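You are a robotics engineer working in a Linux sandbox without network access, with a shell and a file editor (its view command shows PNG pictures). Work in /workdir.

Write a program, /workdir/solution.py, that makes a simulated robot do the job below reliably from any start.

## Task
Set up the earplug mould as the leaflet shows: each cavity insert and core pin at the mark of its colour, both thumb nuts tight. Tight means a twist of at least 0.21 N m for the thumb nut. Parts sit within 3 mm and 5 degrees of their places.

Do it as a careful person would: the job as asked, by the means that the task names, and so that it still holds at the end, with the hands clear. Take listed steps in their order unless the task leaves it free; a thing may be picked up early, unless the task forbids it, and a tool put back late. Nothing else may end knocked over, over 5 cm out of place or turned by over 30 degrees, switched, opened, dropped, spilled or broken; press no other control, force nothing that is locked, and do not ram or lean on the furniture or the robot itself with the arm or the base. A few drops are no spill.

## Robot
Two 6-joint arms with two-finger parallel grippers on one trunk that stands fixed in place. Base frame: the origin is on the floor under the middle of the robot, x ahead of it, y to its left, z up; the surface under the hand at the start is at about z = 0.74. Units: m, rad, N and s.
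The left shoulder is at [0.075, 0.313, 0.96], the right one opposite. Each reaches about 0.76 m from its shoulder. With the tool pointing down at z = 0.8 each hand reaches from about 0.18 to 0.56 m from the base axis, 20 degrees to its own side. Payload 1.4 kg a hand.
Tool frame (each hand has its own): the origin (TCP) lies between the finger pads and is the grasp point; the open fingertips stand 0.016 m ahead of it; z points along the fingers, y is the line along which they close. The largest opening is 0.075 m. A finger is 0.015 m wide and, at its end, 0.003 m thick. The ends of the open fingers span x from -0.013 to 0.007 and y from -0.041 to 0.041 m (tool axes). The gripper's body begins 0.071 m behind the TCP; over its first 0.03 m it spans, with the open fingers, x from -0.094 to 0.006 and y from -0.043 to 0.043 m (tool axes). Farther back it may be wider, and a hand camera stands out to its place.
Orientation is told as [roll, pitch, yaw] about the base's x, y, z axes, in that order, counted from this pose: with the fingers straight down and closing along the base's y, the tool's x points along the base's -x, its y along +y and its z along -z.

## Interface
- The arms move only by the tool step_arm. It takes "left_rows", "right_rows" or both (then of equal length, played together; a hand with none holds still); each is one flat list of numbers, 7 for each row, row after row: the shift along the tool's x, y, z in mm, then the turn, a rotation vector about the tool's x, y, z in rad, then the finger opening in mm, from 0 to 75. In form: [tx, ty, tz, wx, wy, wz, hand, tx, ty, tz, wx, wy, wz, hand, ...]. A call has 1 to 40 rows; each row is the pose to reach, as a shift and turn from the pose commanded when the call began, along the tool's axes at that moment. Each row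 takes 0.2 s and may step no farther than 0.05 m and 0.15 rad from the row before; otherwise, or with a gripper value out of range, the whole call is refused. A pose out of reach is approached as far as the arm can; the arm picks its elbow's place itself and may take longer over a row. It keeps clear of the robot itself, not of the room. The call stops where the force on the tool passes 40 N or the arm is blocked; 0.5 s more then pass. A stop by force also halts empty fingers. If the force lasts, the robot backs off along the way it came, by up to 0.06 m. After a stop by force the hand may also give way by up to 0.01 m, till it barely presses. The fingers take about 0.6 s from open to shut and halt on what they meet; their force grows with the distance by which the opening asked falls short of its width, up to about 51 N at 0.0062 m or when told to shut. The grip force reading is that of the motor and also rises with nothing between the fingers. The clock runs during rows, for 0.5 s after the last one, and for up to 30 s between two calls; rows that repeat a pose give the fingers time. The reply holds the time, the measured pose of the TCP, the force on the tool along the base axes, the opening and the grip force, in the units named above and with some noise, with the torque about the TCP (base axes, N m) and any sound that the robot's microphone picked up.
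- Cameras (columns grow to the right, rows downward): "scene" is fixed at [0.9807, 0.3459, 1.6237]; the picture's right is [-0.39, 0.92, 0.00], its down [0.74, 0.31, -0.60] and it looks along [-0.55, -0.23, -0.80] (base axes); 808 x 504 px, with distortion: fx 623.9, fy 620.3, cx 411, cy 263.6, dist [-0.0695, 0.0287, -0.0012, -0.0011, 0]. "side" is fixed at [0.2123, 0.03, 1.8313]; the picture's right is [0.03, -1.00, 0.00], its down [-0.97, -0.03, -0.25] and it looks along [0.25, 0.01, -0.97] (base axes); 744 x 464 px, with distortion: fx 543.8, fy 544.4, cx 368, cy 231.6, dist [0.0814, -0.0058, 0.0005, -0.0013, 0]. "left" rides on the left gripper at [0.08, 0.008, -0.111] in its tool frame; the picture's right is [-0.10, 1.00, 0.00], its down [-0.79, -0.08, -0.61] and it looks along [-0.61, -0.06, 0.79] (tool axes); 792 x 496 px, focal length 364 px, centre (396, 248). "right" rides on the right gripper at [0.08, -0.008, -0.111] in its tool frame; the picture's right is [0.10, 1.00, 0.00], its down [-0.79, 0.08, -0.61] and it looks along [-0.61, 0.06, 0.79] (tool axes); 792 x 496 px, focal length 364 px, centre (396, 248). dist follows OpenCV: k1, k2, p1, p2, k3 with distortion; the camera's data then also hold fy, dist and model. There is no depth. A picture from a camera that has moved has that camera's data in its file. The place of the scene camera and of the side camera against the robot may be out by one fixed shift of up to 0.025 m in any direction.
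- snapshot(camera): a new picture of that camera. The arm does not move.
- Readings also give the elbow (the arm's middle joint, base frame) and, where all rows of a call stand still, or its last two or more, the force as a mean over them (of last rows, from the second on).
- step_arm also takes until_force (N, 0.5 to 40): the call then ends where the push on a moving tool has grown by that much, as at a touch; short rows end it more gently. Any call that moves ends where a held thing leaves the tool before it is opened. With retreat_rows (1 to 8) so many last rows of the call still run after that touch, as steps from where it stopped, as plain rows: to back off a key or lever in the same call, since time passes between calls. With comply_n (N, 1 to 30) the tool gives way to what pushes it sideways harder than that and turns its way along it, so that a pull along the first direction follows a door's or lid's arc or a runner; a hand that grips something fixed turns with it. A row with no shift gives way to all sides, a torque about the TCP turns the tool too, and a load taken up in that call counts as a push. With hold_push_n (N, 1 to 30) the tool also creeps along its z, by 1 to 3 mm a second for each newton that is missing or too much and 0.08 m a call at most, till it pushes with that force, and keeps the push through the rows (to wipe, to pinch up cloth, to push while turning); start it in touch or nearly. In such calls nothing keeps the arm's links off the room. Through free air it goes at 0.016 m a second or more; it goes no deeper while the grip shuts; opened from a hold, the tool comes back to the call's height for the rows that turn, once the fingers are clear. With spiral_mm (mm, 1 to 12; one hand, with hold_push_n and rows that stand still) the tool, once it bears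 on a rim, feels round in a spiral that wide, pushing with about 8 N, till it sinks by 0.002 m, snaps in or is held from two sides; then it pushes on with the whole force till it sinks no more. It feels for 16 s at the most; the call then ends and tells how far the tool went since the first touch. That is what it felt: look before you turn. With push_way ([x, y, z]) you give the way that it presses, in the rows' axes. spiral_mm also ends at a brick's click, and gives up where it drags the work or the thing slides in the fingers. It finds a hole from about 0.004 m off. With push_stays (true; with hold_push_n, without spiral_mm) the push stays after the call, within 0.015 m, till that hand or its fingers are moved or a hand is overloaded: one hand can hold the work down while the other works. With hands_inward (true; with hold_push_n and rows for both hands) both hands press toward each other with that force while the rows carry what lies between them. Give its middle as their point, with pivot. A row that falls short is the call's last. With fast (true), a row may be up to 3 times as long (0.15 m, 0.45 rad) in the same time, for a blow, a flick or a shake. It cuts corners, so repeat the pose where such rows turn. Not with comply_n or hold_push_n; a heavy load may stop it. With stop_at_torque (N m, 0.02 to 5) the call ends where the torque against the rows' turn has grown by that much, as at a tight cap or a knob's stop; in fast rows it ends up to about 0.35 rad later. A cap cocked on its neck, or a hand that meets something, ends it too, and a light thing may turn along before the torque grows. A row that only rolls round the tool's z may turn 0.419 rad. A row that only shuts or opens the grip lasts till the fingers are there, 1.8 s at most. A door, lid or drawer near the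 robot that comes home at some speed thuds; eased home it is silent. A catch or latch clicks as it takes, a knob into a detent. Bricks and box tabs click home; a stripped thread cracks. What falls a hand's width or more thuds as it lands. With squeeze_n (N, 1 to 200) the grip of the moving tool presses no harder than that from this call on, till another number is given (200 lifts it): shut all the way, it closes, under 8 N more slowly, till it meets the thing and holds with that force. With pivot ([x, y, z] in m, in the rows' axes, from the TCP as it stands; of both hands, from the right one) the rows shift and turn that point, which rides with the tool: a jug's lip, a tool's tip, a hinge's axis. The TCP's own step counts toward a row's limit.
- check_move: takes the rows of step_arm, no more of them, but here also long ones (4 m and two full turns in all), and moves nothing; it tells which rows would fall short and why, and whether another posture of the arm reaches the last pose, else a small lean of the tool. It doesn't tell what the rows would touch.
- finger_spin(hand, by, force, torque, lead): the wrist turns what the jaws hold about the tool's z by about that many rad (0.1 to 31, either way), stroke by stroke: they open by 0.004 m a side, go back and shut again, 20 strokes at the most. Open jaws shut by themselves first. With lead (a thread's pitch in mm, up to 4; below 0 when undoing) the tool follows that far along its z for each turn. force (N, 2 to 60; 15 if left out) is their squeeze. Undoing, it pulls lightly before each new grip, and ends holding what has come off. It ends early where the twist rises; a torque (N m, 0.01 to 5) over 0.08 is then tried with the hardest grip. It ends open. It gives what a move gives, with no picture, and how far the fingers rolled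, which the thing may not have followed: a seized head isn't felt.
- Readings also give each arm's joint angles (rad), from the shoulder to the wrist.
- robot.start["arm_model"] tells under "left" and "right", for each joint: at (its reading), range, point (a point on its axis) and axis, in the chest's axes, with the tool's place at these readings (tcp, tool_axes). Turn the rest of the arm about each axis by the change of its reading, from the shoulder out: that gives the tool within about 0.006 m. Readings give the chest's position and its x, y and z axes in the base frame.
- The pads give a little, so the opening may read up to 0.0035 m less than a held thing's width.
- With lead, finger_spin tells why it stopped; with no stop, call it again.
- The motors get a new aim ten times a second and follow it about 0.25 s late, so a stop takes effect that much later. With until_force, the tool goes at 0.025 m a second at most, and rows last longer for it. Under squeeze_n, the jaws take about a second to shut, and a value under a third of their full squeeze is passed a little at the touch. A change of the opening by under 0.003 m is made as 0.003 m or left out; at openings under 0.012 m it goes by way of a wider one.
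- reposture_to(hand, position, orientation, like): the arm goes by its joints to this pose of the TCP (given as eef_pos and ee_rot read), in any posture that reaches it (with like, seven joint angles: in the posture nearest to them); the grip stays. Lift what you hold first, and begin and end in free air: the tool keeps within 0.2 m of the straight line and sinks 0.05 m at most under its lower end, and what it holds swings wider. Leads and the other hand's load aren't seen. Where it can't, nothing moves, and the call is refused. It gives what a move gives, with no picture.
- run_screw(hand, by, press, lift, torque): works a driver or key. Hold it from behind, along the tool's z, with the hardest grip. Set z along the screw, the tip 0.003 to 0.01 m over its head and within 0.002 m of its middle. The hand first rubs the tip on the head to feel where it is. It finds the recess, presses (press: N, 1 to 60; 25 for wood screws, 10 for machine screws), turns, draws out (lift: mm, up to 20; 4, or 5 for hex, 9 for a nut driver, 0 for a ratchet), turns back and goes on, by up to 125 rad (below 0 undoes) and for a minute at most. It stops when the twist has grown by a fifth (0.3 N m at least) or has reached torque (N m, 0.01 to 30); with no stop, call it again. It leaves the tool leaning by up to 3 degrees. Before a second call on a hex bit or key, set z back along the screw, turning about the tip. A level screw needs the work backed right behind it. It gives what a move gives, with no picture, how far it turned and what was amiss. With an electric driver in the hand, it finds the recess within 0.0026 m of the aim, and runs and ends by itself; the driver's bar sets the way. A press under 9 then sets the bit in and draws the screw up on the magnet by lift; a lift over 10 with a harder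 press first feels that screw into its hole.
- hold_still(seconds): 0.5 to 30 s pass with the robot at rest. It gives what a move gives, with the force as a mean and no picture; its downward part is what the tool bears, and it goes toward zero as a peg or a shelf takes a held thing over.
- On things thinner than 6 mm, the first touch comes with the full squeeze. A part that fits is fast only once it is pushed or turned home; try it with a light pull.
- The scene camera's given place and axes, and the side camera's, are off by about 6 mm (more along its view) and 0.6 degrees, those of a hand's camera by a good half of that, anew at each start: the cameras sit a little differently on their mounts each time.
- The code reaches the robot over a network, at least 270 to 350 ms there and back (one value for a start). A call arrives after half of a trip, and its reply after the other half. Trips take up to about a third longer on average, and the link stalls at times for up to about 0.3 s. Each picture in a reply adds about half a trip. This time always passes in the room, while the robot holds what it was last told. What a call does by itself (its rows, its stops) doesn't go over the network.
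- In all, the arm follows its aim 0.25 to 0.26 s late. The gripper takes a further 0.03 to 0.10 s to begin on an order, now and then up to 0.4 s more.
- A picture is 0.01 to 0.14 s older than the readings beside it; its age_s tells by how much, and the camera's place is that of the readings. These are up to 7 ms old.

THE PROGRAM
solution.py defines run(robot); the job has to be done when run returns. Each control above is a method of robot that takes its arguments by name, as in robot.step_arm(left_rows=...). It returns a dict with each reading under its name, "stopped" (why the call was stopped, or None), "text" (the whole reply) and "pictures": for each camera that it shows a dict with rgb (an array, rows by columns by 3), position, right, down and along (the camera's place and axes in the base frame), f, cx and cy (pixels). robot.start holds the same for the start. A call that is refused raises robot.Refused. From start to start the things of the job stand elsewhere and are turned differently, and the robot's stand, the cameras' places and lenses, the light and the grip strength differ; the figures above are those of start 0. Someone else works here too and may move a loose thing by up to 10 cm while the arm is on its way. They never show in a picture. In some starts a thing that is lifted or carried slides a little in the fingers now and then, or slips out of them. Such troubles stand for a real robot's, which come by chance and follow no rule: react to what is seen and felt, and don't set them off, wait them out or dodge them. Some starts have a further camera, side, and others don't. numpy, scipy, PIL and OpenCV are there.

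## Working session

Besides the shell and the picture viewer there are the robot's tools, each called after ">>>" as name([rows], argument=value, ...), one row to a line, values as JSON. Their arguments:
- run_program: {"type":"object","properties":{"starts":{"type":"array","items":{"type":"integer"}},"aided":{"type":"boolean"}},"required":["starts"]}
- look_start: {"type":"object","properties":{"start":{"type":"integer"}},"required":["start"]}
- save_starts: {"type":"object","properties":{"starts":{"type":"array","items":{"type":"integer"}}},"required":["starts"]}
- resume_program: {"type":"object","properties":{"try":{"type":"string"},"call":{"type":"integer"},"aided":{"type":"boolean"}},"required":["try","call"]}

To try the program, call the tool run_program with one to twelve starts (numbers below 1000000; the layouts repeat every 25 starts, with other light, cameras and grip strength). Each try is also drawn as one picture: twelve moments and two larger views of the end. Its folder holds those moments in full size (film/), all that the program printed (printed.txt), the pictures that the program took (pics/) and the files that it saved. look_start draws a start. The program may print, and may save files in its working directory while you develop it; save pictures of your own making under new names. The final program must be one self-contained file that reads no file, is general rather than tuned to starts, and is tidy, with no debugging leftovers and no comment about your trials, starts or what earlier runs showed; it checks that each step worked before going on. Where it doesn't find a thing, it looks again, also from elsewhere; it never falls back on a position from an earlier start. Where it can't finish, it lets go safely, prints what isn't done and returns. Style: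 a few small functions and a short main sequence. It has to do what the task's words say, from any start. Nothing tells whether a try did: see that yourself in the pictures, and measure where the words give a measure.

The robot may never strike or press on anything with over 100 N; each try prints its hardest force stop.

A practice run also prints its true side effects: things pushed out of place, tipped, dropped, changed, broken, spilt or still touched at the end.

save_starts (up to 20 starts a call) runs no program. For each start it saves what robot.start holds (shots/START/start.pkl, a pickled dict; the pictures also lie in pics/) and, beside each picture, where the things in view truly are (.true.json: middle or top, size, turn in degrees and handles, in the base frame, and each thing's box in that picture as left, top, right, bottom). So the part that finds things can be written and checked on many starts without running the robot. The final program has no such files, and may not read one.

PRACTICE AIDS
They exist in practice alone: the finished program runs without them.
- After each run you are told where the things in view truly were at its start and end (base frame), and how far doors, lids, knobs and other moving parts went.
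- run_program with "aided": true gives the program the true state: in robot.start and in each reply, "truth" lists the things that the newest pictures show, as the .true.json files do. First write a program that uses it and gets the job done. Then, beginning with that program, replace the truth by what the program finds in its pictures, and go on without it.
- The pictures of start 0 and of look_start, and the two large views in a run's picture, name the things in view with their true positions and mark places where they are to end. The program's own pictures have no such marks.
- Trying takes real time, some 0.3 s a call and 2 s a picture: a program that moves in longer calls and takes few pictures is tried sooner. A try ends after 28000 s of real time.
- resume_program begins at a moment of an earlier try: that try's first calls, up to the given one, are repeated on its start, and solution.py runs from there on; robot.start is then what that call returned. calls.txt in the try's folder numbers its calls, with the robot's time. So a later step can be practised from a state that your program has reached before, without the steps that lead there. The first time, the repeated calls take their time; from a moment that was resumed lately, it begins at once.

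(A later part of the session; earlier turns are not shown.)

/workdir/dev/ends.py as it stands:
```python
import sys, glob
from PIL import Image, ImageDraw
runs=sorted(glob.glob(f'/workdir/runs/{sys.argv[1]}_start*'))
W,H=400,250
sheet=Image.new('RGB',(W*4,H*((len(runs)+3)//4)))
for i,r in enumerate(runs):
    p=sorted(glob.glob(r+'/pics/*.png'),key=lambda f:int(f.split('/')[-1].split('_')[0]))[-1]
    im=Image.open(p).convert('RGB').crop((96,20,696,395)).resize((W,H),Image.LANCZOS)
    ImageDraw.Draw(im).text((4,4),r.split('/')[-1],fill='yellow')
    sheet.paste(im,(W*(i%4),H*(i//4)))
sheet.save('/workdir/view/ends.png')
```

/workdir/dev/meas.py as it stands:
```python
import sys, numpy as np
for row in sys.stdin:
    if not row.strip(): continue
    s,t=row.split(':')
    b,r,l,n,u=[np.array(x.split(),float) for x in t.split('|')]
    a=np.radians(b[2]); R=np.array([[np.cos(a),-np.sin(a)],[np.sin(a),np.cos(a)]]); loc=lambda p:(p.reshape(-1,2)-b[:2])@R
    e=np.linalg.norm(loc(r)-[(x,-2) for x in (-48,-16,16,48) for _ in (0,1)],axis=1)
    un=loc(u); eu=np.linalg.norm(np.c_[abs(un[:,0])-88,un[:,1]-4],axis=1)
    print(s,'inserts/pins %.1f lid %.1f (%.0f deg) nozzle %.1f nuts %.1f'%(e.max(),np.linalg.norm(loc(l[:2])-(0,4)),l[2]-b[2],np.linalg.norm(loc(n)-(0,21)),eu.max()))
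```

View /workdir/view/ends.png

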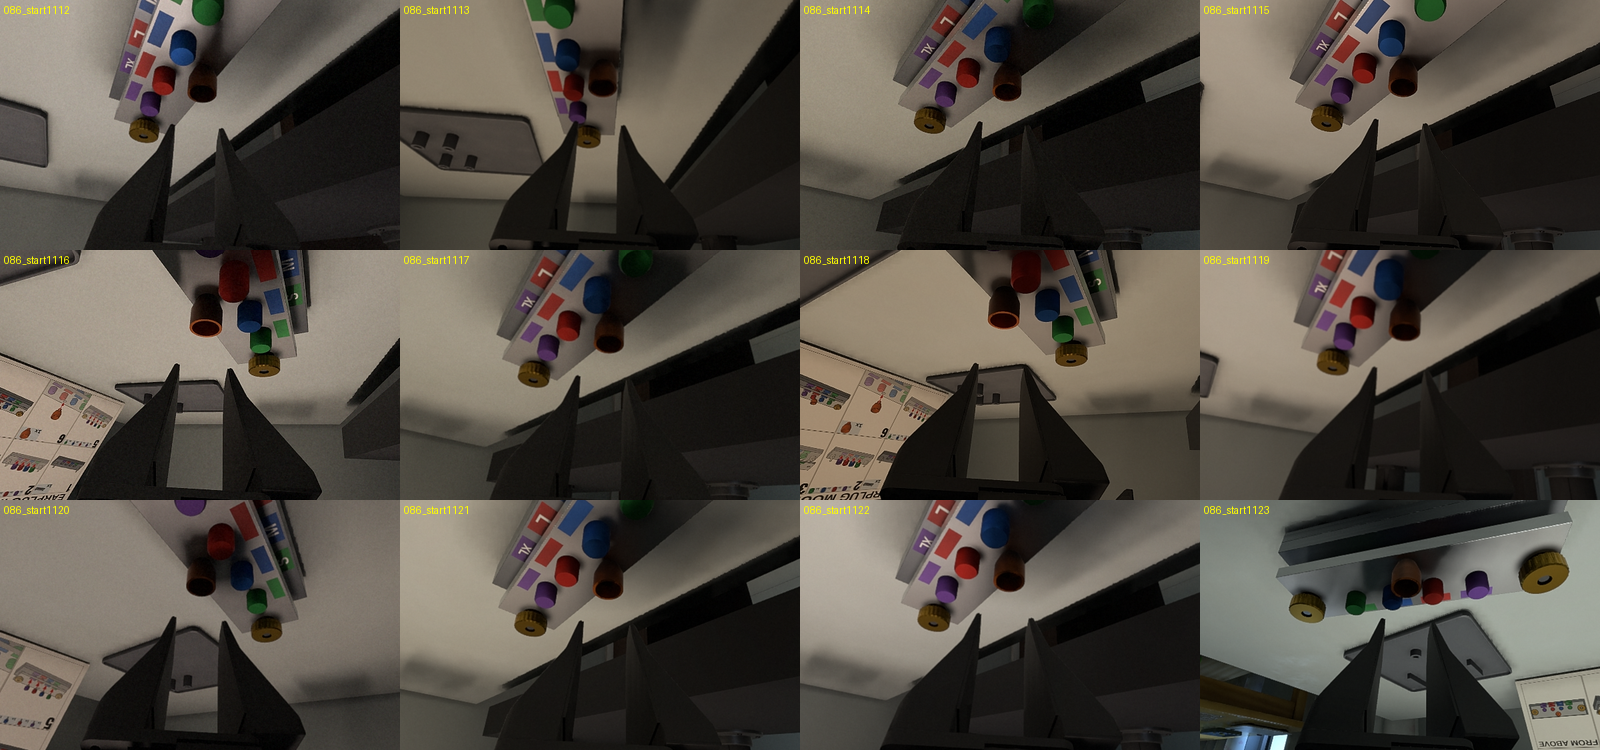

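View /workdir/runs/086_start1123/film.png

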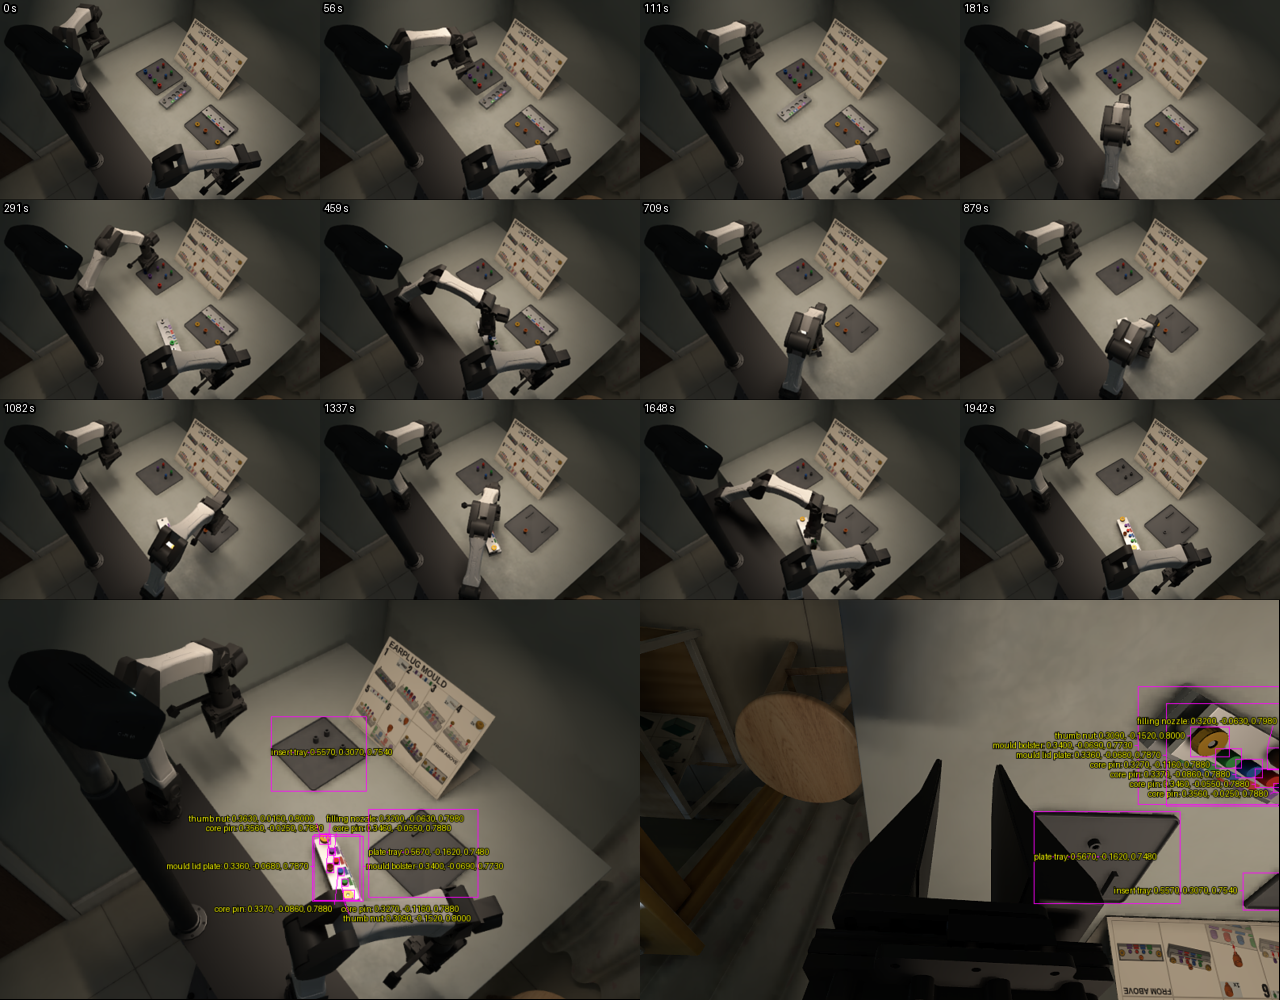

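>>> run_program(starts=[1124,1125,1126,1127,1128,1129,1130,1131,1132,1133,1134,1135])

```text
start 1124: the program ran to its end; ended at 1983 s after 973 calls; force stops 0; side effects: none; picture: runs/087_start1124/film.png
truly, at the start (base frame, m): mould bolster middle [0.491, 0.079, 0.773], turned -150.0 degrees; cavity insert middle [0.461, 0.297, 0.758], turned -91.0 degrees; core pin middle [0.581, 0.279, 0.764], turned -91.0 degrees; cavity insert middle [0.463, 0.393, 0.758], turned -91.0 degrees; core pin middle [0.536, 0.279, 0.764], turned -91.0 degrees; cavity insert middle [0.46, 0.249, 0.758], turned -91.0 degrees; core pin middle [0.582, 0.359, 0.764], turned -91.0 degrees; cavity insert middle [0.462, 0.345, 0.758], turned -91.0 degrees; core pin middle [0.537, 0.359, 0.764], turned -91.0 degrees; mould lid plate middle [0.564, -0.14, 0.761], turned -81.0 degrees; filling nozzle middle [0.465, -0.155, 0.76], turned -81.0 degrees; thumb nut middle [0.456, -0.096, 0.752], turned -81.0 degrees; thumb nut middle [0.487, -0.311, 0.748], turned -103.0 degrees; plate tray middle [0.514, -0.147, 0.748], turned -81.0 degrees; insert tray middle [0.516, 0.32, 0.754], turned -91.0 degrees
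truly, at the end (base frame, m): mould bolster middle [0.29, -0.055, 0.773], turned -88.0 degrees; cavity insert middle [0.286, -0.008, 0.768], turned -166.0 degrees; core pin middle [0.287, -0.008, 0.788], turned 166.0 degrees; cavity insert middle [0.288, -0.039, 0.768], turned -152.0 degrees; core pin middle [0.288, -0.039, 0.788], turned -166.0 degrees; cavity insert middle [0.289, -0.072, 0.768], turned 176.0 degrees; core pin middle [0.29, -0.072, 0.788], turned 132.0 degrees; cavity insert middle [0.29, -0.104, 0.768], turned -160.0 degrees; core pin middle [0.291, -0.104, 0.788], turned 178.0 degrees; mould lid plate middle [0.295, -0.055, 0.787], turned -88.0 degrees; filling nozzle middle [0.311, -0.054, 0.798], turned -155.0 degrees; thumb nut middle [0.291, 0.033, 0.8], turned -100.0 degrees; thumb nut middle [0.298, -0.143, 0.8], turned -92.0 degrees; insert tray middle [0.516, 0.32, 0.754], turned -91.0 degrees; plate tray middle [0.514, -0.147, 0.748], turned -81.0 degrees
thumb nut tight: the wrist reads 0.51 N m
thumb nut tight: the wrist reads 0.49 N m
the mould is set up

start 1125: the program ran to its end; ended at 1917 s after 959 calls; force stops 0; side effects: none; picture: runs/087_start1125/film.png
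truly, at the start (base frame, m): mould bolster middle [0.492, 0.081, 0.773], turned -145.0 degrees; cavity insert middle [0.457, 0.294, 0.758], turned -96.0 degrees; core pin middle [0.575, 0.266, 0.764], turned -96.0 degrees; cavity insert middle [0.467, 0.389, 0.758], turned -96.0 degrees; core pin middle [0.53, 0.271, 0.764], turned -96.0 degrees; cavity insert middle [0.452, 0.246, 0.758], turned -96.0 degrees; core pin middle [0.583, 0.346, 0.764], turned -96.0 degrees; cavity insert middle [0.462, 0.342, 0.758], turned -96.0 degrees; core pin middle [0.538, 0.35, 0.764], turned -96.0 degrees; mould lid plate middle [0.566, -0.146, 0.761], turned -92.0 degrees; filling nozzle middle [0.466, -0.143, 0.76], turned -92.0 degrees; thumb nut middle [0.468, -0.083, 0.752], turned -92.0 degrees; thumb nut middle [0.463, -0.23, 0.752], turned -58.0 degrees; insert tray middle [0.514, 0.312, 0.754], turned -96.0 degrees; plate tray middle [0.516, -0.144, 0.748], turned -92.0 degrees
truly, at the end (base frame, m): mould bolster middle [0.267, -0.057, 0.773], turned -85.0 degrees; cavity insert middle [0.262, -0.009, 0.768], turned 128.0 degrees; core pin middle [0.262, -0.01, 0.788], turned -176.0 degrees; cavity insert middle [0.264, -0.042, 0.768], turned 162.0 degrees; core pin middle [0.265, -0.042, 0.788], turned 178.0 degrees; cavity insert middle [0.266, -0.073, 0.768], turned -150.0 degrees; core pin middle [0.267, -0.074, 0.788], turned 148.0 degrees; cavity insert middle [0.269, -0.106, 0.768], turned -156.0 degrees; core pin middle [0.269, -0.106, 0.788], turned 146.0 degrees; mould lid plate middle [0.272, -0.057, 0.787], turned -86.0 degrees; filling nozzle middle [0.289, -0.056, 0.798], turned -55.0 degrees; thumb nut middle [0.278, -0.145, 0.8], turned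 -110.0 degrees; thumb nut middle [0.264, 0.031, 0.8], turned -59.0 degrees; insert tray middle [0.514, 0.312, 0.754], turned -96.0 degrees; plate tray middle [0.516, -0.144, 0.748], turned -92.0 degrees
trouble: the left arm fell short
thumb nut tight: the wrist reads 0.50 N m
thumb nut tight: the wrist reads 0.51 N m
the mould is set up

start 1126: the program ran to its end; ended at 1839 s after 924 calls; force stops 0; side effects: none; picture: runs/087_start1126/film.png
truly, at the start (base frame, m): mould bolster middle [0.47, -0.013, 0.773], turned 40.0 degrees; cavity insert middle [0.459, 0.212, 0.758], turned -86.0 degrees; core pin middle [0.58, 0.204, 0.764], turned -86.0 degrees; cavity insert middle [0.453, 0.308, 0.758], turned -86.0 degrees; core pin middle [0.535, 0.201, 0.764], turned -86.0 degrees; cavity insert middle [0.462, 0.165, 0.758], turned -86.0 degrees; core pin middle [0.575, 0.284, 0.764], turned -86.0 degrees; cavity insert middle [0.456, 0.26, 0.758], turned -86.0 degrees; core pin middle [0.53, 0.281, 0.764], turned -86.0 degrees; mould lid plate middle [0.569, -0.244, 0.761], turned -91.0 degrees; filling nozzle middle [0.469, -0.242, 0.76], turned -91.0 degrees; thumb nut middle [0.47, -0.182, 0.752], turned -91.0 degrees; thumb nut middle [0.443, -0.333, 0.752], turned 15.0 degrees; plate tray middle [0.519, -0.243, 0.748], turned -91.0 degrees; insert tray middle [0.513, 0.24, 0.754], turned -86.0 degrees
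truly, at the end (base frame, m): mould bolster middle [0.298, 0.01, 0.773], turned 94.0 degrees; cavity insert middle [0.304, -0.038, 0.768], turned -138.0 degrees; core pin middle [0.304, -0.038, 0.788], turned -142.0 degrees; cavity insert middle [0.302, -0.006, 0.768], turned -149.0 degrees; core pin middle [0.301, -0.006, 0.788], turned -118.0 degrees; cavity insert middle [0.299, 0.026, 0.768], turned -126.0 degrees; core pin middle [0.3, 0.026, 0.788], turned 177.0 degrees; cavity insert middle [0.297, 0.058, 0.768], turned 174.0 degrees; core pin middle [0.297, 0.057, 0.788], turned -29.0 degrees; mould lid plate middle [0.295, 0.009, 0.787], turned 94.0 degrees; filling nozzle middle [0.278, 0.008, 0.798], turned 23.0 degrees; thumb nut middle [0.3, -0.078, 0.8], turned -99.0 degrees; thumb nut middle [0.288, 0.097, 0.8], turned 33.0 degrees; insert tray middle [0.513, 0.24, 0.754], turned -86.0 degrees; plate tray middle [0.519, -0.242, 0.748], turned -91.0 degrees
thumb nut tight: the wrist reads 0.50 N m
thumb nut tight: the wrist reads 0.49 N m
the mould is set up

start 1127: the program ran to its end; ended at 2025 s after 982 calls; force stops 0; side effects: none; picture: runs/087_start1127/film.png
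truly, at the start (base frame, m): mould bolster middle [0.542, -0.019, 0.773], turned -12.0 degrees; cavity insert middle [0.448, 0.207, 0.758], turned -92.0 degrees; core pin middle [0.568, 0.186, 0.764], turned -92.0 degrees; cavity insert middle [0.452, 0.303, 0.758], turned -92.0 degrees; core pin middle [0.523, 0.188, 0.764], turned -92.0 degrees; cavity insert middle [0.446, 0.159, 0.758], turned -92.0 degrees; core pin middle [0.571, 0.266, 0.764], turned -92.0 degrees; cavity insert middle [0.45, 0.255, 0.758], turned -92.0 degrees; core pin middle [0.526, 0.268, 0.764], turned -92.0 degrees; mould lid plate middle [0.568, -0.242, 0.761], turned -91.0 degrees; filling nozzle middle [0.468, -0.24, 0.76], turned -91.0 degrees; thumb nut middle [0.47, -0.179, 0.752], turned -91.0 degrees; thumb nut middle [0.479, -0.36, 0.75], turned -159.0 degrees; plate tray middle [0.518, -0.24, 0.748], turned -91.0 degrees; insert tray middle [0.504, 0.229, 0.754], turned -92.0 degrees
truly, at the end (base frame, m): mould bolster middle [0.287, -0.074, 0.773], turned 96.0 degrees; cavity insert middle [0.294, -0.122, 0.768], turned 121.0 degrees; core pin middle [0.295, -0.123, 0.788], turned 160.0 degrees; cavity insert middle [0.292, -0.09, 0.768], turned -160.0 degrees; core pin middle [0.291, -0.091, 0.788], turned -177.0 degrees; cavity insert middle [0.288, -0.058, 0.768], turned -172.0 degrees; core pin middle [0.288, -0.059, 0.788], turned -155.0 degrees; cavity insert middle [0.285, -0.027, 0.768], turned 161.0 degrees; core pin middle [0.285, -0.027, 0.788], turned 139.0 degrees; mould lid plate middle [0.283, -0.075, 0.787], turned 96.0 degrees; filling nozzle middle [0.267, -0.077, 0.798], turned -37.0 degrees; thumb nut middle [0.292, -0.162, 0.8], turned -100.0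 degrees; thumb nut middle [0.275, 0.013, 0.8], turned -126.0 degrees; plate tray middle [0.518, -0.24, 0.748], turned -91.0 degrees; insert tray middle [0.504, 0.229, 0.754], turned -92.0 degrees
thumb nut tight: the wrist reads 0.47 N m
thumb nut tight: the wrist reads 0.43 N m
the mould is set up

start 1128: the program ran to its end; ended at 1912 s after 966 calls; force stops 0; side effects: none; picture: runs/087_start1128/film.png
truly, at the start (base frame, m): mould bolster middle [0.462, -0.029, 0.773], turned -126.0 degrees; cavity insert middle [0.46, 0.216, 0.758], turned -95.0 degrees; core pin middle [0.578, 0.19, 0.764], turned -95.0 degrees; cavity insert middle [0.467, 0.312, 0.758], turned -95.0 degrees; core pin middle [0.533, 0.194, 0.764], turned -95.0 degrees; cavity insert middle [0.456, 0.168, 0.758], turned -95.0 degrees; core pin middle [0.584, 0.27, 0.764], turned -95.0 degrees; cavity insert middle [0.464, 0.264, 0.758], turned -95.0 degrees; core pin middle [0.54, 0.274, 0.764], turned -95.0 degrees; mould lid plate middle [0.57, -0.265, 0.761], turned -90.0 degrees; filling nozzle middle [0.47, -0.265, 0.76], turned -90.0 degrees; thumb nut middle [0.47, -0.205, 0.752], turned -90.0 degrees; thumb nut middle [0.317, -0.31, 0.748], turned -39.0 degrees; insert tray middle [0.516, 0.235, 0.754], turned -95.0 degrees; plate tray middle [0.52, -0.265, 0.748], turned -90.0 degrees
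truly, at the end (base frame, m): mould bolster middle [0.3, -0.007, 0.773], turned -93.0 degrees; cavity insert middle [0.301, 0.041, 0.768], turned -129.0 degrees; core pin middle [0.301, 0.041, 0.788], turned 141.0 degrees; cavity insert middle [0.299, 0.009, 0.768], turned -160.0 degrees; core pin middle [0.299, 0.009, 0.788], turned 146.0 degrees; cavity insert middle [0.297, -0.022, 0.768], turned 179.0 degrees; core pin middle [0.298, -0.023, 0.788], turned -178.0 degrees; cavity insert middle [0.295, -0.055, 0.768], turned -158.0 degrees; core pin middle [0.295, -0.054, 0.788], turned 110.0 degrees; mould lid plate middle [0.304, -0.007, 0.787], turned -94.0 degrees; filling nozzle middle [0.322, -0.008, 0.798], turned 26.0 degrees; thumb nut middle [0.309, 0.081, 0.8], turned -101.0 degrees; thumb nut middle [0.299, -0.095, 0.8], turned -41.0 degrees; insert tray middle [0.517, 0.236, 0.754], turned -95.0 degrees; plate tray middle [0.52, -0.265, 0.748], turned -90.0 degrees
trouble: the right arm stopped in row 2 (right hand): the arm was blocked; the commanded pose is now the measured one
thumb nut tight: the wrist reads 0.53 N m
thumb nut tight: the wrist reads 0.62 N m
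the mould is set up

start 1129: the program ran to its end; ended at 1829 s after 937 calls; force stops 0; side effects: none; picture: runs/087_start1129/film.png
truly, at the start (base frame, m): mould bolster middle [0.548, 0.047, 0.773], turned -97.0 degrees; cavity insert middle [0.465, 0.261, 0.758], turned -90.0 degrees; core pin middle [0.585, 0.245, 0.764], turned -90.0 degrees; cavity insert middle [0.465, 0.357, 0.758], turned -90.0 degrees; core pin middle [0.54, 0.245, 0.764], turned -90.0 degrees; cavity insert middle [0.465, 0.213, 0.758], turned -90.0 degrees; core pin middle [0.585, 0.325, 0.764], turned -90.0 degrees; cavity insert middle [0.465, 0.309, 0.758], turned -90.0 degrees; core pin middle [0.54, 0.325, 0.764], turned -90.0 degrees; mould lid plate middle [0.57, -0.215, 0.761], turned -90.0 degrees; filling nozzle middle [0.47, -0.215, 0.76], turned -90.0 degrees; thumb nut middle [0.47, -0.155, 0.752], turned -90.0 degrees; thumb nut middle [0.489, -0.336, 0.75], turned -119.0 degrees; plate tray middle [0.52, -0.215, 0.748], turned -90.0 degrees; insert tray middle [0.52, 0.285, 0.754], turned -90.0 degrees
truly, at the end (base frame, m): mould bolster middle [0.3, -0.058, 0.773], turned -84.0 degrees; cavity insert middle [0.293, -0.011, 0.768], turned -129.0 degrees; core pin middle [0.294, -0.011, 0.788], turned 164.0 degrees; cavity insert middle [0.297, -0.043, 0.768], turned 175.0 degrees; core pin middle [0.297, -0.043, 0.788], turned -168.0 degrees; cavity insert middle [0.3, -0.075, 0.768], turned -176.0 degrees; core pin middle [0.301, -0.074, 0.788], turned 139.0 degrees; cavity insert middle [0.303, -0.107, 0.768], turned -151.0 degrees; core pin middle [0.303, -0.106, 0.788], turned 118.0 degrees; mould lid plate middle [0.305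, -0.058, 0.787], turned -84.0 degrees; filling nozzle middle [0.322, -0.056, 0.798], turned -40.0 degrees; thumb nut middle [0.295, 0.03, 0.8], turned -98.0 degrees; thumb nut middle [0.313, -0.146, 0.8], turned -106.0 degrees; insert tray middle [0.52, 0.285, 0.754], turned -90.0 degrees; plate tray middle [0.52, -0.215, 0.748], turned -90.0 degrees
thumb nut tight: the wrist reads 0.46 N m
thumb nut tight: the wrist reads 0.52 N m
the mould is set up

start 1130: the program ran to its end; ended at 1937 s after 947 calls; force stops 0; side effects: none; picture: runs/087_start1130/film.png
truly, at the start (base frame, m): mould bolster middle [0.499, -0.023, 0.773], turned 4.0 degrees; cavity insert middle [0.464, 0.183, 0.758], turned -89.0 degrees; core pin middle [0.584, 0.17, 0.764], turned -89.0 degrees; cavity insert middle [0.461, 0.278, 0.758], turned -89.0 degrees; core pin middle [0.539, 0.168, 0.764], turned -89.0 degrees; cavity insert middle [0.465, 0.135, 0.758], turned -89.0 degrees; core pin middle [0.582, 0.249, 0.764], turned -89.0 degrees; cavity insert middle [0.462, 0.231, 0.758], turned -89.0 degrees; core pin middle [0.537, 0.248, 0.764], turned -89.0 degrees; mould lid plate middle [0.556, -0.252, 0.761], turned -80.0 degrees; filling nozzle middle [0.457, -0.269, 0.76], turned -80.0 degrees; thumb nut middle [0.447, -0.21, 0.752], turned -80.0 degrees; thumb nut middle [0.468, -0.328, 0.752], turned -80.0 degrees; plate tray middle [0.507, -0.26, 0.748], turned -80.0 degrees; insert tray middle [0.518, 0.208, 0.754], turned -89.0 degrees
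truly, at the end (base frame, m): mould bolster middle [0.296, -0.019, 0.773], turned 90.0 degrees; cavity insert middle [0.298, -0.067, 0.768], turned -169.0 degrees; core pin middle [0.298, -0.067, 0.788], turned 178.0 degrees; cavity insert middle [0.298, -0.035, 0.768], turned 171.0 degrees; core pin middle [0.299, -0.034, 0.788], turned 152.0 degrees; cavity insert middle [0.298, -0.003, 0.768], turned -18.0 degrees; core pin middle [0.299, -0.003, 0.788], turned -153.0 degrees; cavity insert middle [0.298, 0.03, 0.768], turned 173.0 degrees; core pin middle [0.299, 0.03, 0.788], turned 141.0 degrees; mould lid plate middle [0.292, -0.019, 0.787], turned 90.0 degrees; filling nozzle middle [0.276, -0.019, 0.798], turned 12.0 degrees; thumb nut middle [0.292, -0.107, 0.8], turned -84.0 degrees; thumb nut middle [0.293, 0.069, 0.8], turned -61.0 degrees; plate tray middle [0.507, -0.26, 0.748], turned -80.0 degrees; insert tray middle [0.518, 0.208, 0.754], turned -89.0 degrees
thumb nut tight: the wrist reads 0.45 N m
thumb nut tight: the wrist reads 0.47 N m
the mould is set up

start 1131: the program ran to its end; ended at 1881 s after 943 calls; force stops 0; side effects: none; picture: runs/087_start1131/film.png
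truly, at the start (base frame, m): mould bolster middle [0.49, -0.007, 0.773], turned 172.0 degrees; cavity insert middle [0.454, 0.19, 0.758], turned -79.0 degrees; core pin middle [0.575, 0.198, 0.764], turned -79.0 degrees; cavity insert middle [0.435, 0.284, 0.758], turned -79.0 degrees; core pin middle [0.53, 0.189, 0.764], turned -79.0 degrees; cavity insert middle [0.463, 0.143, 0.758], turned -79.0 degrees; core pin middle [0.559, 0.276, 0.764], turned -79.0 degrees; cavity insert middle [0.444, 0.237, 0.758], turned -79.0 degrees; core pin middle [0.515, 0.268, 0.764], turned -79.0 degrees; mould lid plate middle [0.561, -0.252, 0.761], turned -85.0 degrees; filling nozzle middle [0.461, -0.26, 0.76], turned -85.0 degrees; thumb nut middle [0.456, -0.2, 0.752], turned -85.0 degrees; thumb nut middle [0.466, -0.32, 0.752], turned -85.0 degrees; insert tray middle [0.503, 0.224, 0.754], turned -79.0 degrees; plate tray middle [0.511, -0.256, 0.748], turned -85.0 degrees
truly, at the end (base frame, m): mould bolster middle [0.289, -0.018, 0.773], turned -90.0 degrees; cavity insert middle [0.287, 0.03, 0.768], turned -115.0 degrees; core pin middle [0.287, 0.03, 0.788], turned -178.0 degrees; cavity insert middle [0.287, -0.002, 0.768], turned -170.0 degrees; core pin middle [0.287, -0.002, 0.788], turned -160.0 degrees; cavity insert middle [0.287, -0.034, 0.768], turned -114.0 degrees; core pin middle [0.287, -0.034, 0.788], turned 138.0 degrees; cavity insert middle [0.287, -0.066, 0.768], turned -129.0 degrees; core pin middle [0.287, -0.066, 0.788], turned 166.0 degrees; mould lid plate middle [0.293, -0.018, 0.787], turned -90.0 degrees; filling nozzle middle [0.31, -0.018, 0.798], turned -33.0 degrees; thumb nut middle [0.293, 0.07, 0.8], turned -95.0 degrees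; thumb nut middle [0.292, -0.106, 0.8], turned -65.0 degrees; plate tray middle [0.511, -0.256, 0.748], turned -85.0 degrees; insert tray middle [0.503, 0.225, 0.754], turned -79.0 degrees
thumb nut tight: the wrist reads 0.49 N m
thumb nut tight: the wrist reads 0.46 N m
the mould is set up

start 1132: the program ran to its end; ended at 1799 s after 895 calls; force stops 0; side effects: none; picture: runs/087_start1132/film.png
truly, at the start (base frame, m): mould bolster middle [0.462, -0.018, 0.773], turned -76.0 degrees; cavity insert middle [0.467, 0.197, 0.758], turned -88.0 degrees; core pin middle [0.587, 0.186, 0.764], turned -88.0 degrees; cavity insert middle [0.463, 0.293, 0.758], turned -88.0 degrees; core pin middle [0.542, 0.184, 0.764], turned -88.0 degrees; cavity insert middle [0.469, 0.149, 0.758], turned -88.0 degrees; core pin middle [0.584, 0.266, 0.764], turned -88.0 degrees; cavity insert middle [0.465, 0.245, 0.758], turned -88.0 degrees; core pin middle [0.539, 0.264, 0.764], turned -88.0 degrees; mould lid plate middle [0.554, -0.256, 0.761], turned -90.0 degrees; filling nozzle middle [0.454, -0.255, 0.76], turned -90.0 degrees; thumb nut middle [0.454, -0.195, 0.752], turned -90.0 degrees; thumb nut middle [0.456, -0.415, 0.748], turned -38.0 degrees; plate tray middle [0.504, -0.255, 0.748], turned -90.0 degrees; insert tray middle [0.521, 0.223, 0.754], turned -88.0 degrees
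truly, at the end (base frame, m): mould bolster middle [0.36, -0.018, 0.773], turned -33.0 degrees; cavity insert middle [0.319, 0.006, 0.768], turned 147.0 degrees; core pin middle [0.319, 0.007, 0.788], turned 155.0 degrees; cavity insert middle [0.346, -0.011, 0.768], turned -134.0 degrees; core pin middle [0.346, -0.011, 0.788], turned -42.0 degrees; cavity insert middle [0.372, -0.028, 0.768], turned -64.0 degrees; core pin middle [0.373, -0.028, 0.788], turned -139.0 degrees; cavity insert middle [0.4, -0.046, 0.768], turned -145.0 degrees; core pin middle [0.4, -0.045, 0.788], turned -47.0 degrees; mould lid plate middle [0.363, -0.014, 0.787], turned -33.0 degrees; filling nozzle middle [0.372, 0.0, 0.798], turned -44.0 degrees; thumb nut middle [0.288, 0.033, 0.8], turned -73.0 degrees; thumb nut middle [0.436, -0.062, 0.8], turned -14.0 degrees; plate tray middle [0.504, -0.255, 0.748], turned -90.0 degrees; insert tray middle [0.521, 0.223, 0.754], turned -88.0 degrees
thumb nut tight: the wrist reads 0.47 N m
thumb nut tight: the wrist reads 0.53 N m
the mould is set up

start 1133: the program ran to its end; ended at 1832 s after 940 calls; force stops 0; side effects: none; picture: runs/087_start1133/film.png
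truly, at the start (base frame, m): mould bolster middle [0.505, -0.093, 0.773], turned -16.0 degrees; cavity insert middle [0.457, 0.09, 0.758], turned -83.0 degrees; core pin middle [0.578, 0.088, 0.764], turned -83.0 degrees; cavity insert middle [0.446, 0.186, 0.758], turned -83.0 degrees; core pin middle [0.533, 0.083, 0.764], turned -83.0 degrees; cavity insert middle [0.463, 0.042, 0.758], turned -83.0 degrees; core pin middle [0.569, 0.167, 0.764], turned -83.0 degrees; cavity insert middle [0.452, 0.138, 0.758], turned -83.0 degrees; core pin middle [0.524, 0.162, 0.764], turned -83.0 degrees; mould lid plate middle [0.533, -0.355, 0.761], turned -91.0 degrees; filling nozzle middle [0.433, -0.354, 0.76], turned -91.0 degrees; thumb nut middle [0.433, -0.294, 0.752], turned -91.0 degrees; thumb nut middle [0.482, -0.516, 0.748], turned -114.0 degrees; plate tray middle [0.483, -0.354, 0.748], turned -91.0 degrees; insert tray middle [0.509, 0.12, 0.754], turned -83.0 degrees
truly, at the end (base frame, m): mould bolster middle [0.39, -0.074, 0.773], turned -23.0 degrees; cavity insert middle [0.345, -0.057, 0.768], turned -146.0 degrees; core pin middle [0.345, -0.057, 0.788], turned -173.0 degrees; cavity insert middle [0.374, -0.07, 0.768], turned -58.0 degrees; core pin middle [0.373, -0.07, 0.788], turned -37.0 degrees; cavity insert middle [0.403, -0.082, 0.768], turned -39.0 degrees; core pin middle [0.403, -0.082, 0.788], turned -107.0 degrees; cavity insert middle [0.433, -0.094, 0.768], turned -68.0 degrees; core pin middle [0.433, -0.095, 0.788], turned -65.0 degrees; mould lid plate middle [0.391, -0.07, 0.787], turned -23.0 degrees; filling nozzle middle [0.398, -0.055, 0.798], turned -14.0 degrees; thumb nut middle [0.472, -0.104, 0.8], turned -89.0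 degrees; thumb nut middle [0.31, -0.036, 0.8], turned -64.0 degrees; plate tray middle [0.483, -0.354, 0.748], turned -91.0 degrees; insert tray middle [0.509, 0.12, 0.754], turned -83.0 degrees
trouble: the right arm stopped in row 15 (right hand): the held thing left the tool; the commanded pose is now the measured one
thumb nut tight: the wrist reads 0.49 N m
thumb nut tight: the wrist reads 0.46 N m
the mould is set up

start 1134: the program ran to its end; ended at 1936 s after 982 calls; force stops 0; side effects: none; picture: runs/087_start1134/film.png
truly, at the start (base frame, m): mould bolster middle [0.488, 0.033, 0.773], turned 48.0 degrees; cavity insert middle [0.449, 0.243, 0.758], turned -92.0 degrees; core pin middle [0.569, 0.223, 0.764], turned -92.0 degrees; cavity insert middle [0.453, 0.339, 0.758], turned -92.0 degrees; core pin middle [0.524, 0.225, 0.764], turned -92.0 degrees; cavity insert middle [0.448, 0.195, 0.758], turned -92.0 degrees; core pin middle [0.571, 0.303, 0.764], turned -92.0 degrees; cavity insert middle [0.451, 0.291, 0.758], turned -92.0 degrees; core pin middle [0.526, 0.305, 0.764], turned -92.0 degrees; mould lid plate middle [0.558, -0.229, 0.761], turned -98.0 degrees; filling nozzle middle [0.459, -0.214, 0.76], turned -99.0 degrees; thumb nut middle [0.468, -0.155, 0.752], turned -99.0 degrees; thumb nut middle [0.439, -0.332, 0.75], turned 150.0 degrees; plate tray middle [0.509, -0.221, 0.748], turned -99.0 degrees; insert tray middle [0.505, 0.265, 0.754], turned -92.0 degrees
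truly, at the end (base frame, m): mould bolster middle [0.297, -0.048, 0.773], turned 99.0 degrees; cavity insert middle [0.306, -0.095, 0.768], turned -122.0 degrees; core pin middle [0.307, -0.095, 0.788], turned -130.0 degrees; cavity insert middle [0.301, -0.064, 0.768], turned -164.0 degrees; core pin middle [0.301, -0.064, 0.788], turned -114.0 degrees; cavity insert middle [0.296, -0.031, 0.768], turned -172.0 degrees; core pin middle [0.296, -0.031, 0.788], turned 115.0 degrees; cavity insert middle [0.291, 0.0, 0.768], turned -173.0 degrees; core pin middle [0.291, 0.0, 0.788], turned -165.0 degrees; mould lid plate middle [0.293, -0.049, 0.787], turned 99.0 degrees; filling nozzle middle [0.276, -0.051, 0.798], turned 16.0 degrees; thumb nut middle [0.306, -0.135, 0.8], turned -111.0 degrees; thumb nut middle [0.279, 0.038, 0.8], turned 173.0 degrees; insert tray middle [0.505, 0.265, 0.754], turned -92.0 degrees; plate tray middle [0.509, -0.221, 0.748], turned -99.0 degrees
thumb nut tight: the wrist reads 0.57 N m
thumb nut tight: the wrist reads 0.57 N m
the mould is set up

start 1135: the program ran to its end; ended at 1961 s after 935 calls; force stops 0; side effects: none; picture: runs/087_start1135/film.png
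truly, at the start (base frame, m): mould bolster middle [0.504, 0.021, 0.773], turned 151.0 degrees; cavity insert middle [0.46, 0.234, 0.758], turned -93.0 degrees; core pin middle [0.579, 0.211, 0.764], turned -93.0 degrees; cavity insert middle [0.466, 0.33, 0.758], turned -93.0 degrees; core pin middle [0.534, 0.214, 0.764], turned -93.0 degrees; cavity insert middle [0.457, 0.186, 0.758], turned -93.0 degrees; core pin middle [0.584, 0.291, 0.764], turned -93.0 degrees; cavity insert middle [0.463, 0.282, 0.758], turned -93.0 degrees; core pin middle [0.539, 0.293, 0.764], turned -93.0 degrees; mould lid plate middle [0.564, -0.215, 0.761], turned -95.0 degrees; filling nozzle middle [0.464, -0.207, 0.76], turned -95.0 degrees; thumb nut middle [0.469, -0.147, 0.752], turned -95.0 degrees; thumb nut middle [0.459, -0.267, 0.752], turned -95.0 degrees; plate tray middle [0.514, -0.211, 0.748], turned -95.0 degrees; insert tray middle [0.516, 0.255, 0.754], turned -93.0 degrees
truly, at the end (base frame, m): mould bolster middle [0.305, -0.062, 0.773], turned 100.0 degrees; cavity insert middle [0.315, -0.11, 0.768], turned -153.0 degrees; core pin middle [0.315, -0.11, 0.788], turned 159.0 degrees; cavity insert middle [0.31, -0.078, 0.768], turned -148.0 degrees; core pin middle [0.309, -0.079, 0.788], turned 170.0 degrees; cavity insert middle [0.304, -0.046, 0.768], turned -172.0 degrees; core pin middle [0.304, -0.047, 0.788], turned -157.0 degrees; cavity insert middle [0.299, -0.015, 0.768], turned -173.0 degrees; core pin middle [0.298, -0.015, 0.788], turned 135.0 degrees; mould lid plate middle [0.301, -0.064, 0.787], turned 100.0 degrees; filling nozzle middle [0.284, -0.066, 0.798], turned 27.0 degrees; thumb nut middle [0.316, -0.15, 0.8], turned -106.0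 degrees; thumb nut middle [0.286, 0.024, 0.8], turned -78.0 degrees; insert tray middle [0.516, 0.255, 0.754], turned -93.0 degrees; plate tray middle [0.514, -0.211, 0.748], turned -95.0 degrees
thumb nut tight: the wrist reads 0.45 N m
thumb nut tight: the wrist reads 0.52 N m
the mould is set up
```

```bash
cd /workdir && python3 dev/meas.py <<'EOF'
1124:290 -55 -88|286 -8 287 -8 288 -39 288 -39 289 -72 290 -72 290 -104 291 -104|295 -55 -88|311 -54|291 33 298 -143
1125:267 -57 -85|262 -9 262 -10 264 -42 265 -42 266 -73 267 -74 269 -106 269 -106|272 -57 -86|289 -56|278 -145 264 31
1126:298 10 94|304 -38 304 -38 302 -6 301 -6 299 26 300 26 297 58 297 57|295 9 94|278 8|300 -78 288 97
1127:287 -74 96|294 -122 295 -123 292 -90 291 -91 288 -58 288 -59 285 -27 285 -27|283 -75 96|267 -77|292 -162 275 13
1128:300 -7 -93|301 41 301 41 299 9 299 9 297 -22 298 -23 295 -55 295 -54|304 -7 -94|322 -8|309 81 299 -95
1129:300 -58 -84|293 -11 294 -11 297 -43 297 -43 300 -75 301 -74 303 -107 303 -106|305 -58 -84|322 -56|295 30 313 -146
1130:296 -19 90|298 -67 298 -67 298 -35 299 -34 298 -3 299 -3 298 30 299 30|292 -19 90|276 -19|292 -107 293 69
1131:289 -18 -90|287 30 287 30 287 -2 287 -2 287 -34 287 -34 287 -66 287 -66|293 -18 -90|310 -18|293 70 292 -106
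1132:360 -18 -33|319 6 319 7 346 -11 346 -11 372 -28 373 -28 400 -46 400 -45|363 -14 -33|372 0|288 33 436 -62
1133:390 -74 -23|345 -57 345 -57 374 -70 373 -70 403 -82 403 -82 433 -94 433 -95|391 -70 -23|398 -55|472 -104 310 -36
1134:297 -48 99|306 -95 307 -95 301 -64 301 -64 296 -31 296 -31 291 0 291 0|293 -49 99|276 -51|306 -135 279 38
1135:305 -62 100|315 -110 315 -110 310 -78 309 -79 304 -46 304 -47 299 -15 298 -15|301 -64 100|284 -66|316 -150 286 24
EOF
python3 dev/ends.py 087; grep -n reposture runs/087_start1133/calls.txt; cat dev/sheet.py; n=$(grep reposture runs/087_start1133/calls.txt | head -1 | awk '{print $1}'); awk -v n=$n '$1>n-30 && $1<n+40 && $4=="snapshot" {printf "%s(%s) ", $1, $2}' runs/087_start1133/calls.txt
```

```text
1124 inserts/pins 1.7 lid 1.0 (0 deg) nozzle 0.3 nuts 1.0
1125 inserts/pins 1.6 lid 1.1 (-1 deg) nozzle 1.4 nuts 0.9
1126 inserts/pins 1.1 lid 1.2 (0 deg) nozzle 1.1 nuts 0.5
1127 inserts/pins 1.8 lid 0.6 (0 deg) nozzle 1.2 nuts 1.2
1128 inserts/pins 1.0 lid 0.2 (-1 deg) nozzle 1.0 nuts 0.5
1129 inserts/pins 1.3 lid 1.1 (0 deg) nozzle 1.1 nuts 0.9
1130 inserts/pins 1.4 lid 0.0 (0 deg) nozzle 1.0 nuts 1.0
1131 inserts/pins 0.0 lid 0.0 (0 deg) nozzle 0.0 nuts 1.0
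1132 inserts/pins 1.2 lid 1.0 (0 deg) nozzle 0.7 nuts 0.6
1133 inserts/pins 1.5 lid 0.6 (0 deg) nozzle 0.4 nuts 0.9
1134 inserts/pins 1.0 lid 0.4 (0 deg) nozzle 0.4 nuts 1.0
1135 inserts/pins 1.8 lid 1.3 (0 deg) nozzle 0.5 nuts 0.7
227:227 435.1 s reposture_to
231:231 440.8 s reposture_to
import glob, sys, json
from PIL import Image, ImageDraw
r='/workdir/runs/'+sys.argv[1]; sel=[int(x) for x in sys.argv[2:]]
calls=[l.split() for l in open(r+'/calls.txt')]
snaps=[int(c[0]) for c in calls if c[-1]=='snapshot']
ps=sorted([p for p in glob.glob(r+'/pics/*.png') if not p.split('/')[-1].startswith('000')],key=lambda f:int(f.split('/')[-1].split('_')[0]))
m=dict(zip(snaps,ps)); W,H=400,250
sheet=Image.new('RGB',(W*4,H*((len(sel)+3)//4)))
for i,c in enumerate(sel):
    im=Image.open(m[c]).convert('RGB').resize((W,H),Image.LANCZOS).point(lambda v:min(255,int(v*1.4)))
    ImageDraw.Draw(im).text((4,4),f'{c}',fill='yellow'); sheet.paste(im,(W*(i%4),H*(i//4)))
    d=json.load(open(m[c][:-4]+'.json')); print(c,d['position'],d['along'])
sheet.save('/workdir/view/sheet.png')
203(379.9) 207(386.9) 210(398.9) 212(403.4) 214(411.2) 216(414.3) 220(421.2) 222(425.2) 233(446.8) 235(450.2) 236(451.1) 238(454.2) 240(458.6) 242(465.1) 244(468.1) 247(472.5) 249(476.5) 251(482.6) 253(486.7) 
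```

View /workdir/view/ends.png

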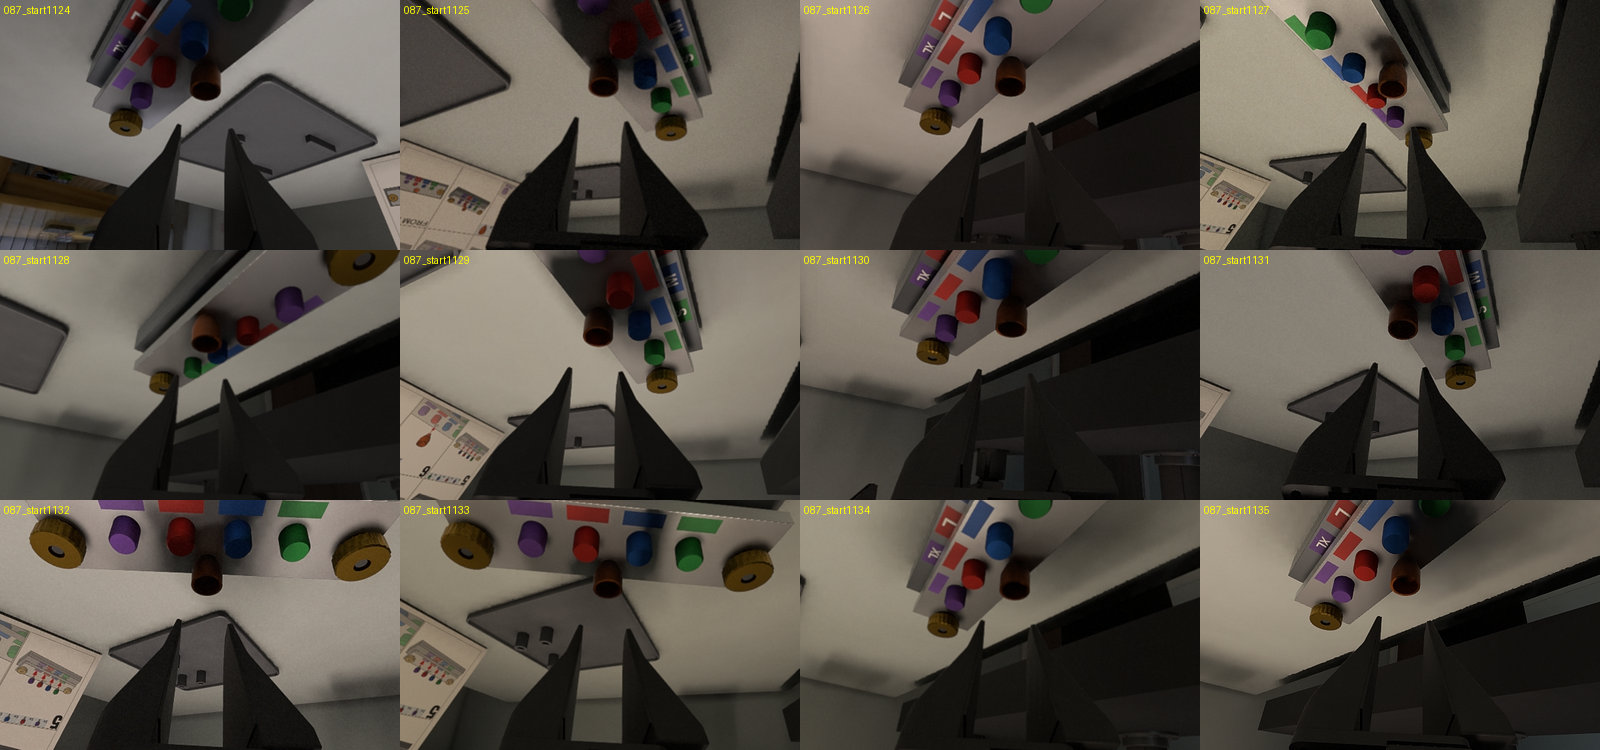

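```bash
cd /workdir && python3 dev/sheet.py 087_start1133 216 220 222 233 236 240 242 249 >/dev/null; cmp solution.py dev/final_086.py && echo same; grep -nE "open\(|pickle|truth|log\(|import " solution.py; grep -nE "#.*(start|trial|run [0-9]|earlier)" solution.py
```

```text
same
7:import copy
8:import itertools
9:from contextlib import suppress
10:from functools import partial
12:import cv2
13:import numpy as np
14:from scipy.optimize import least_squares
15:from scipy.spatial.transform import Rotation
```

View /workdir/view/sheet.png

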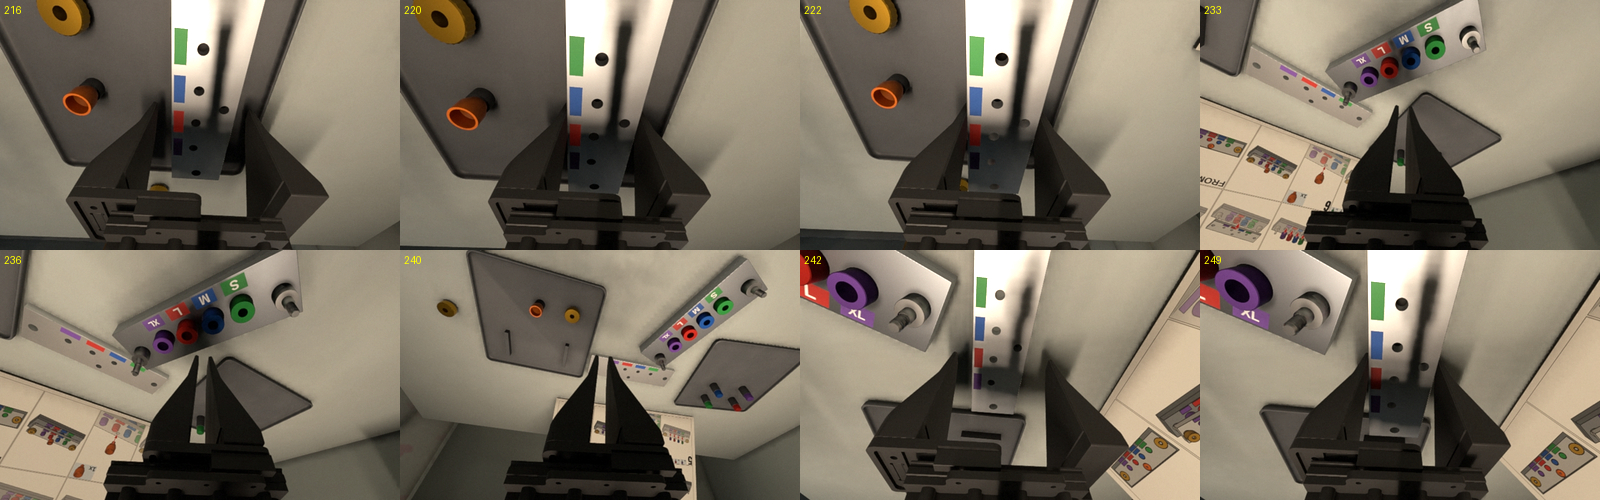

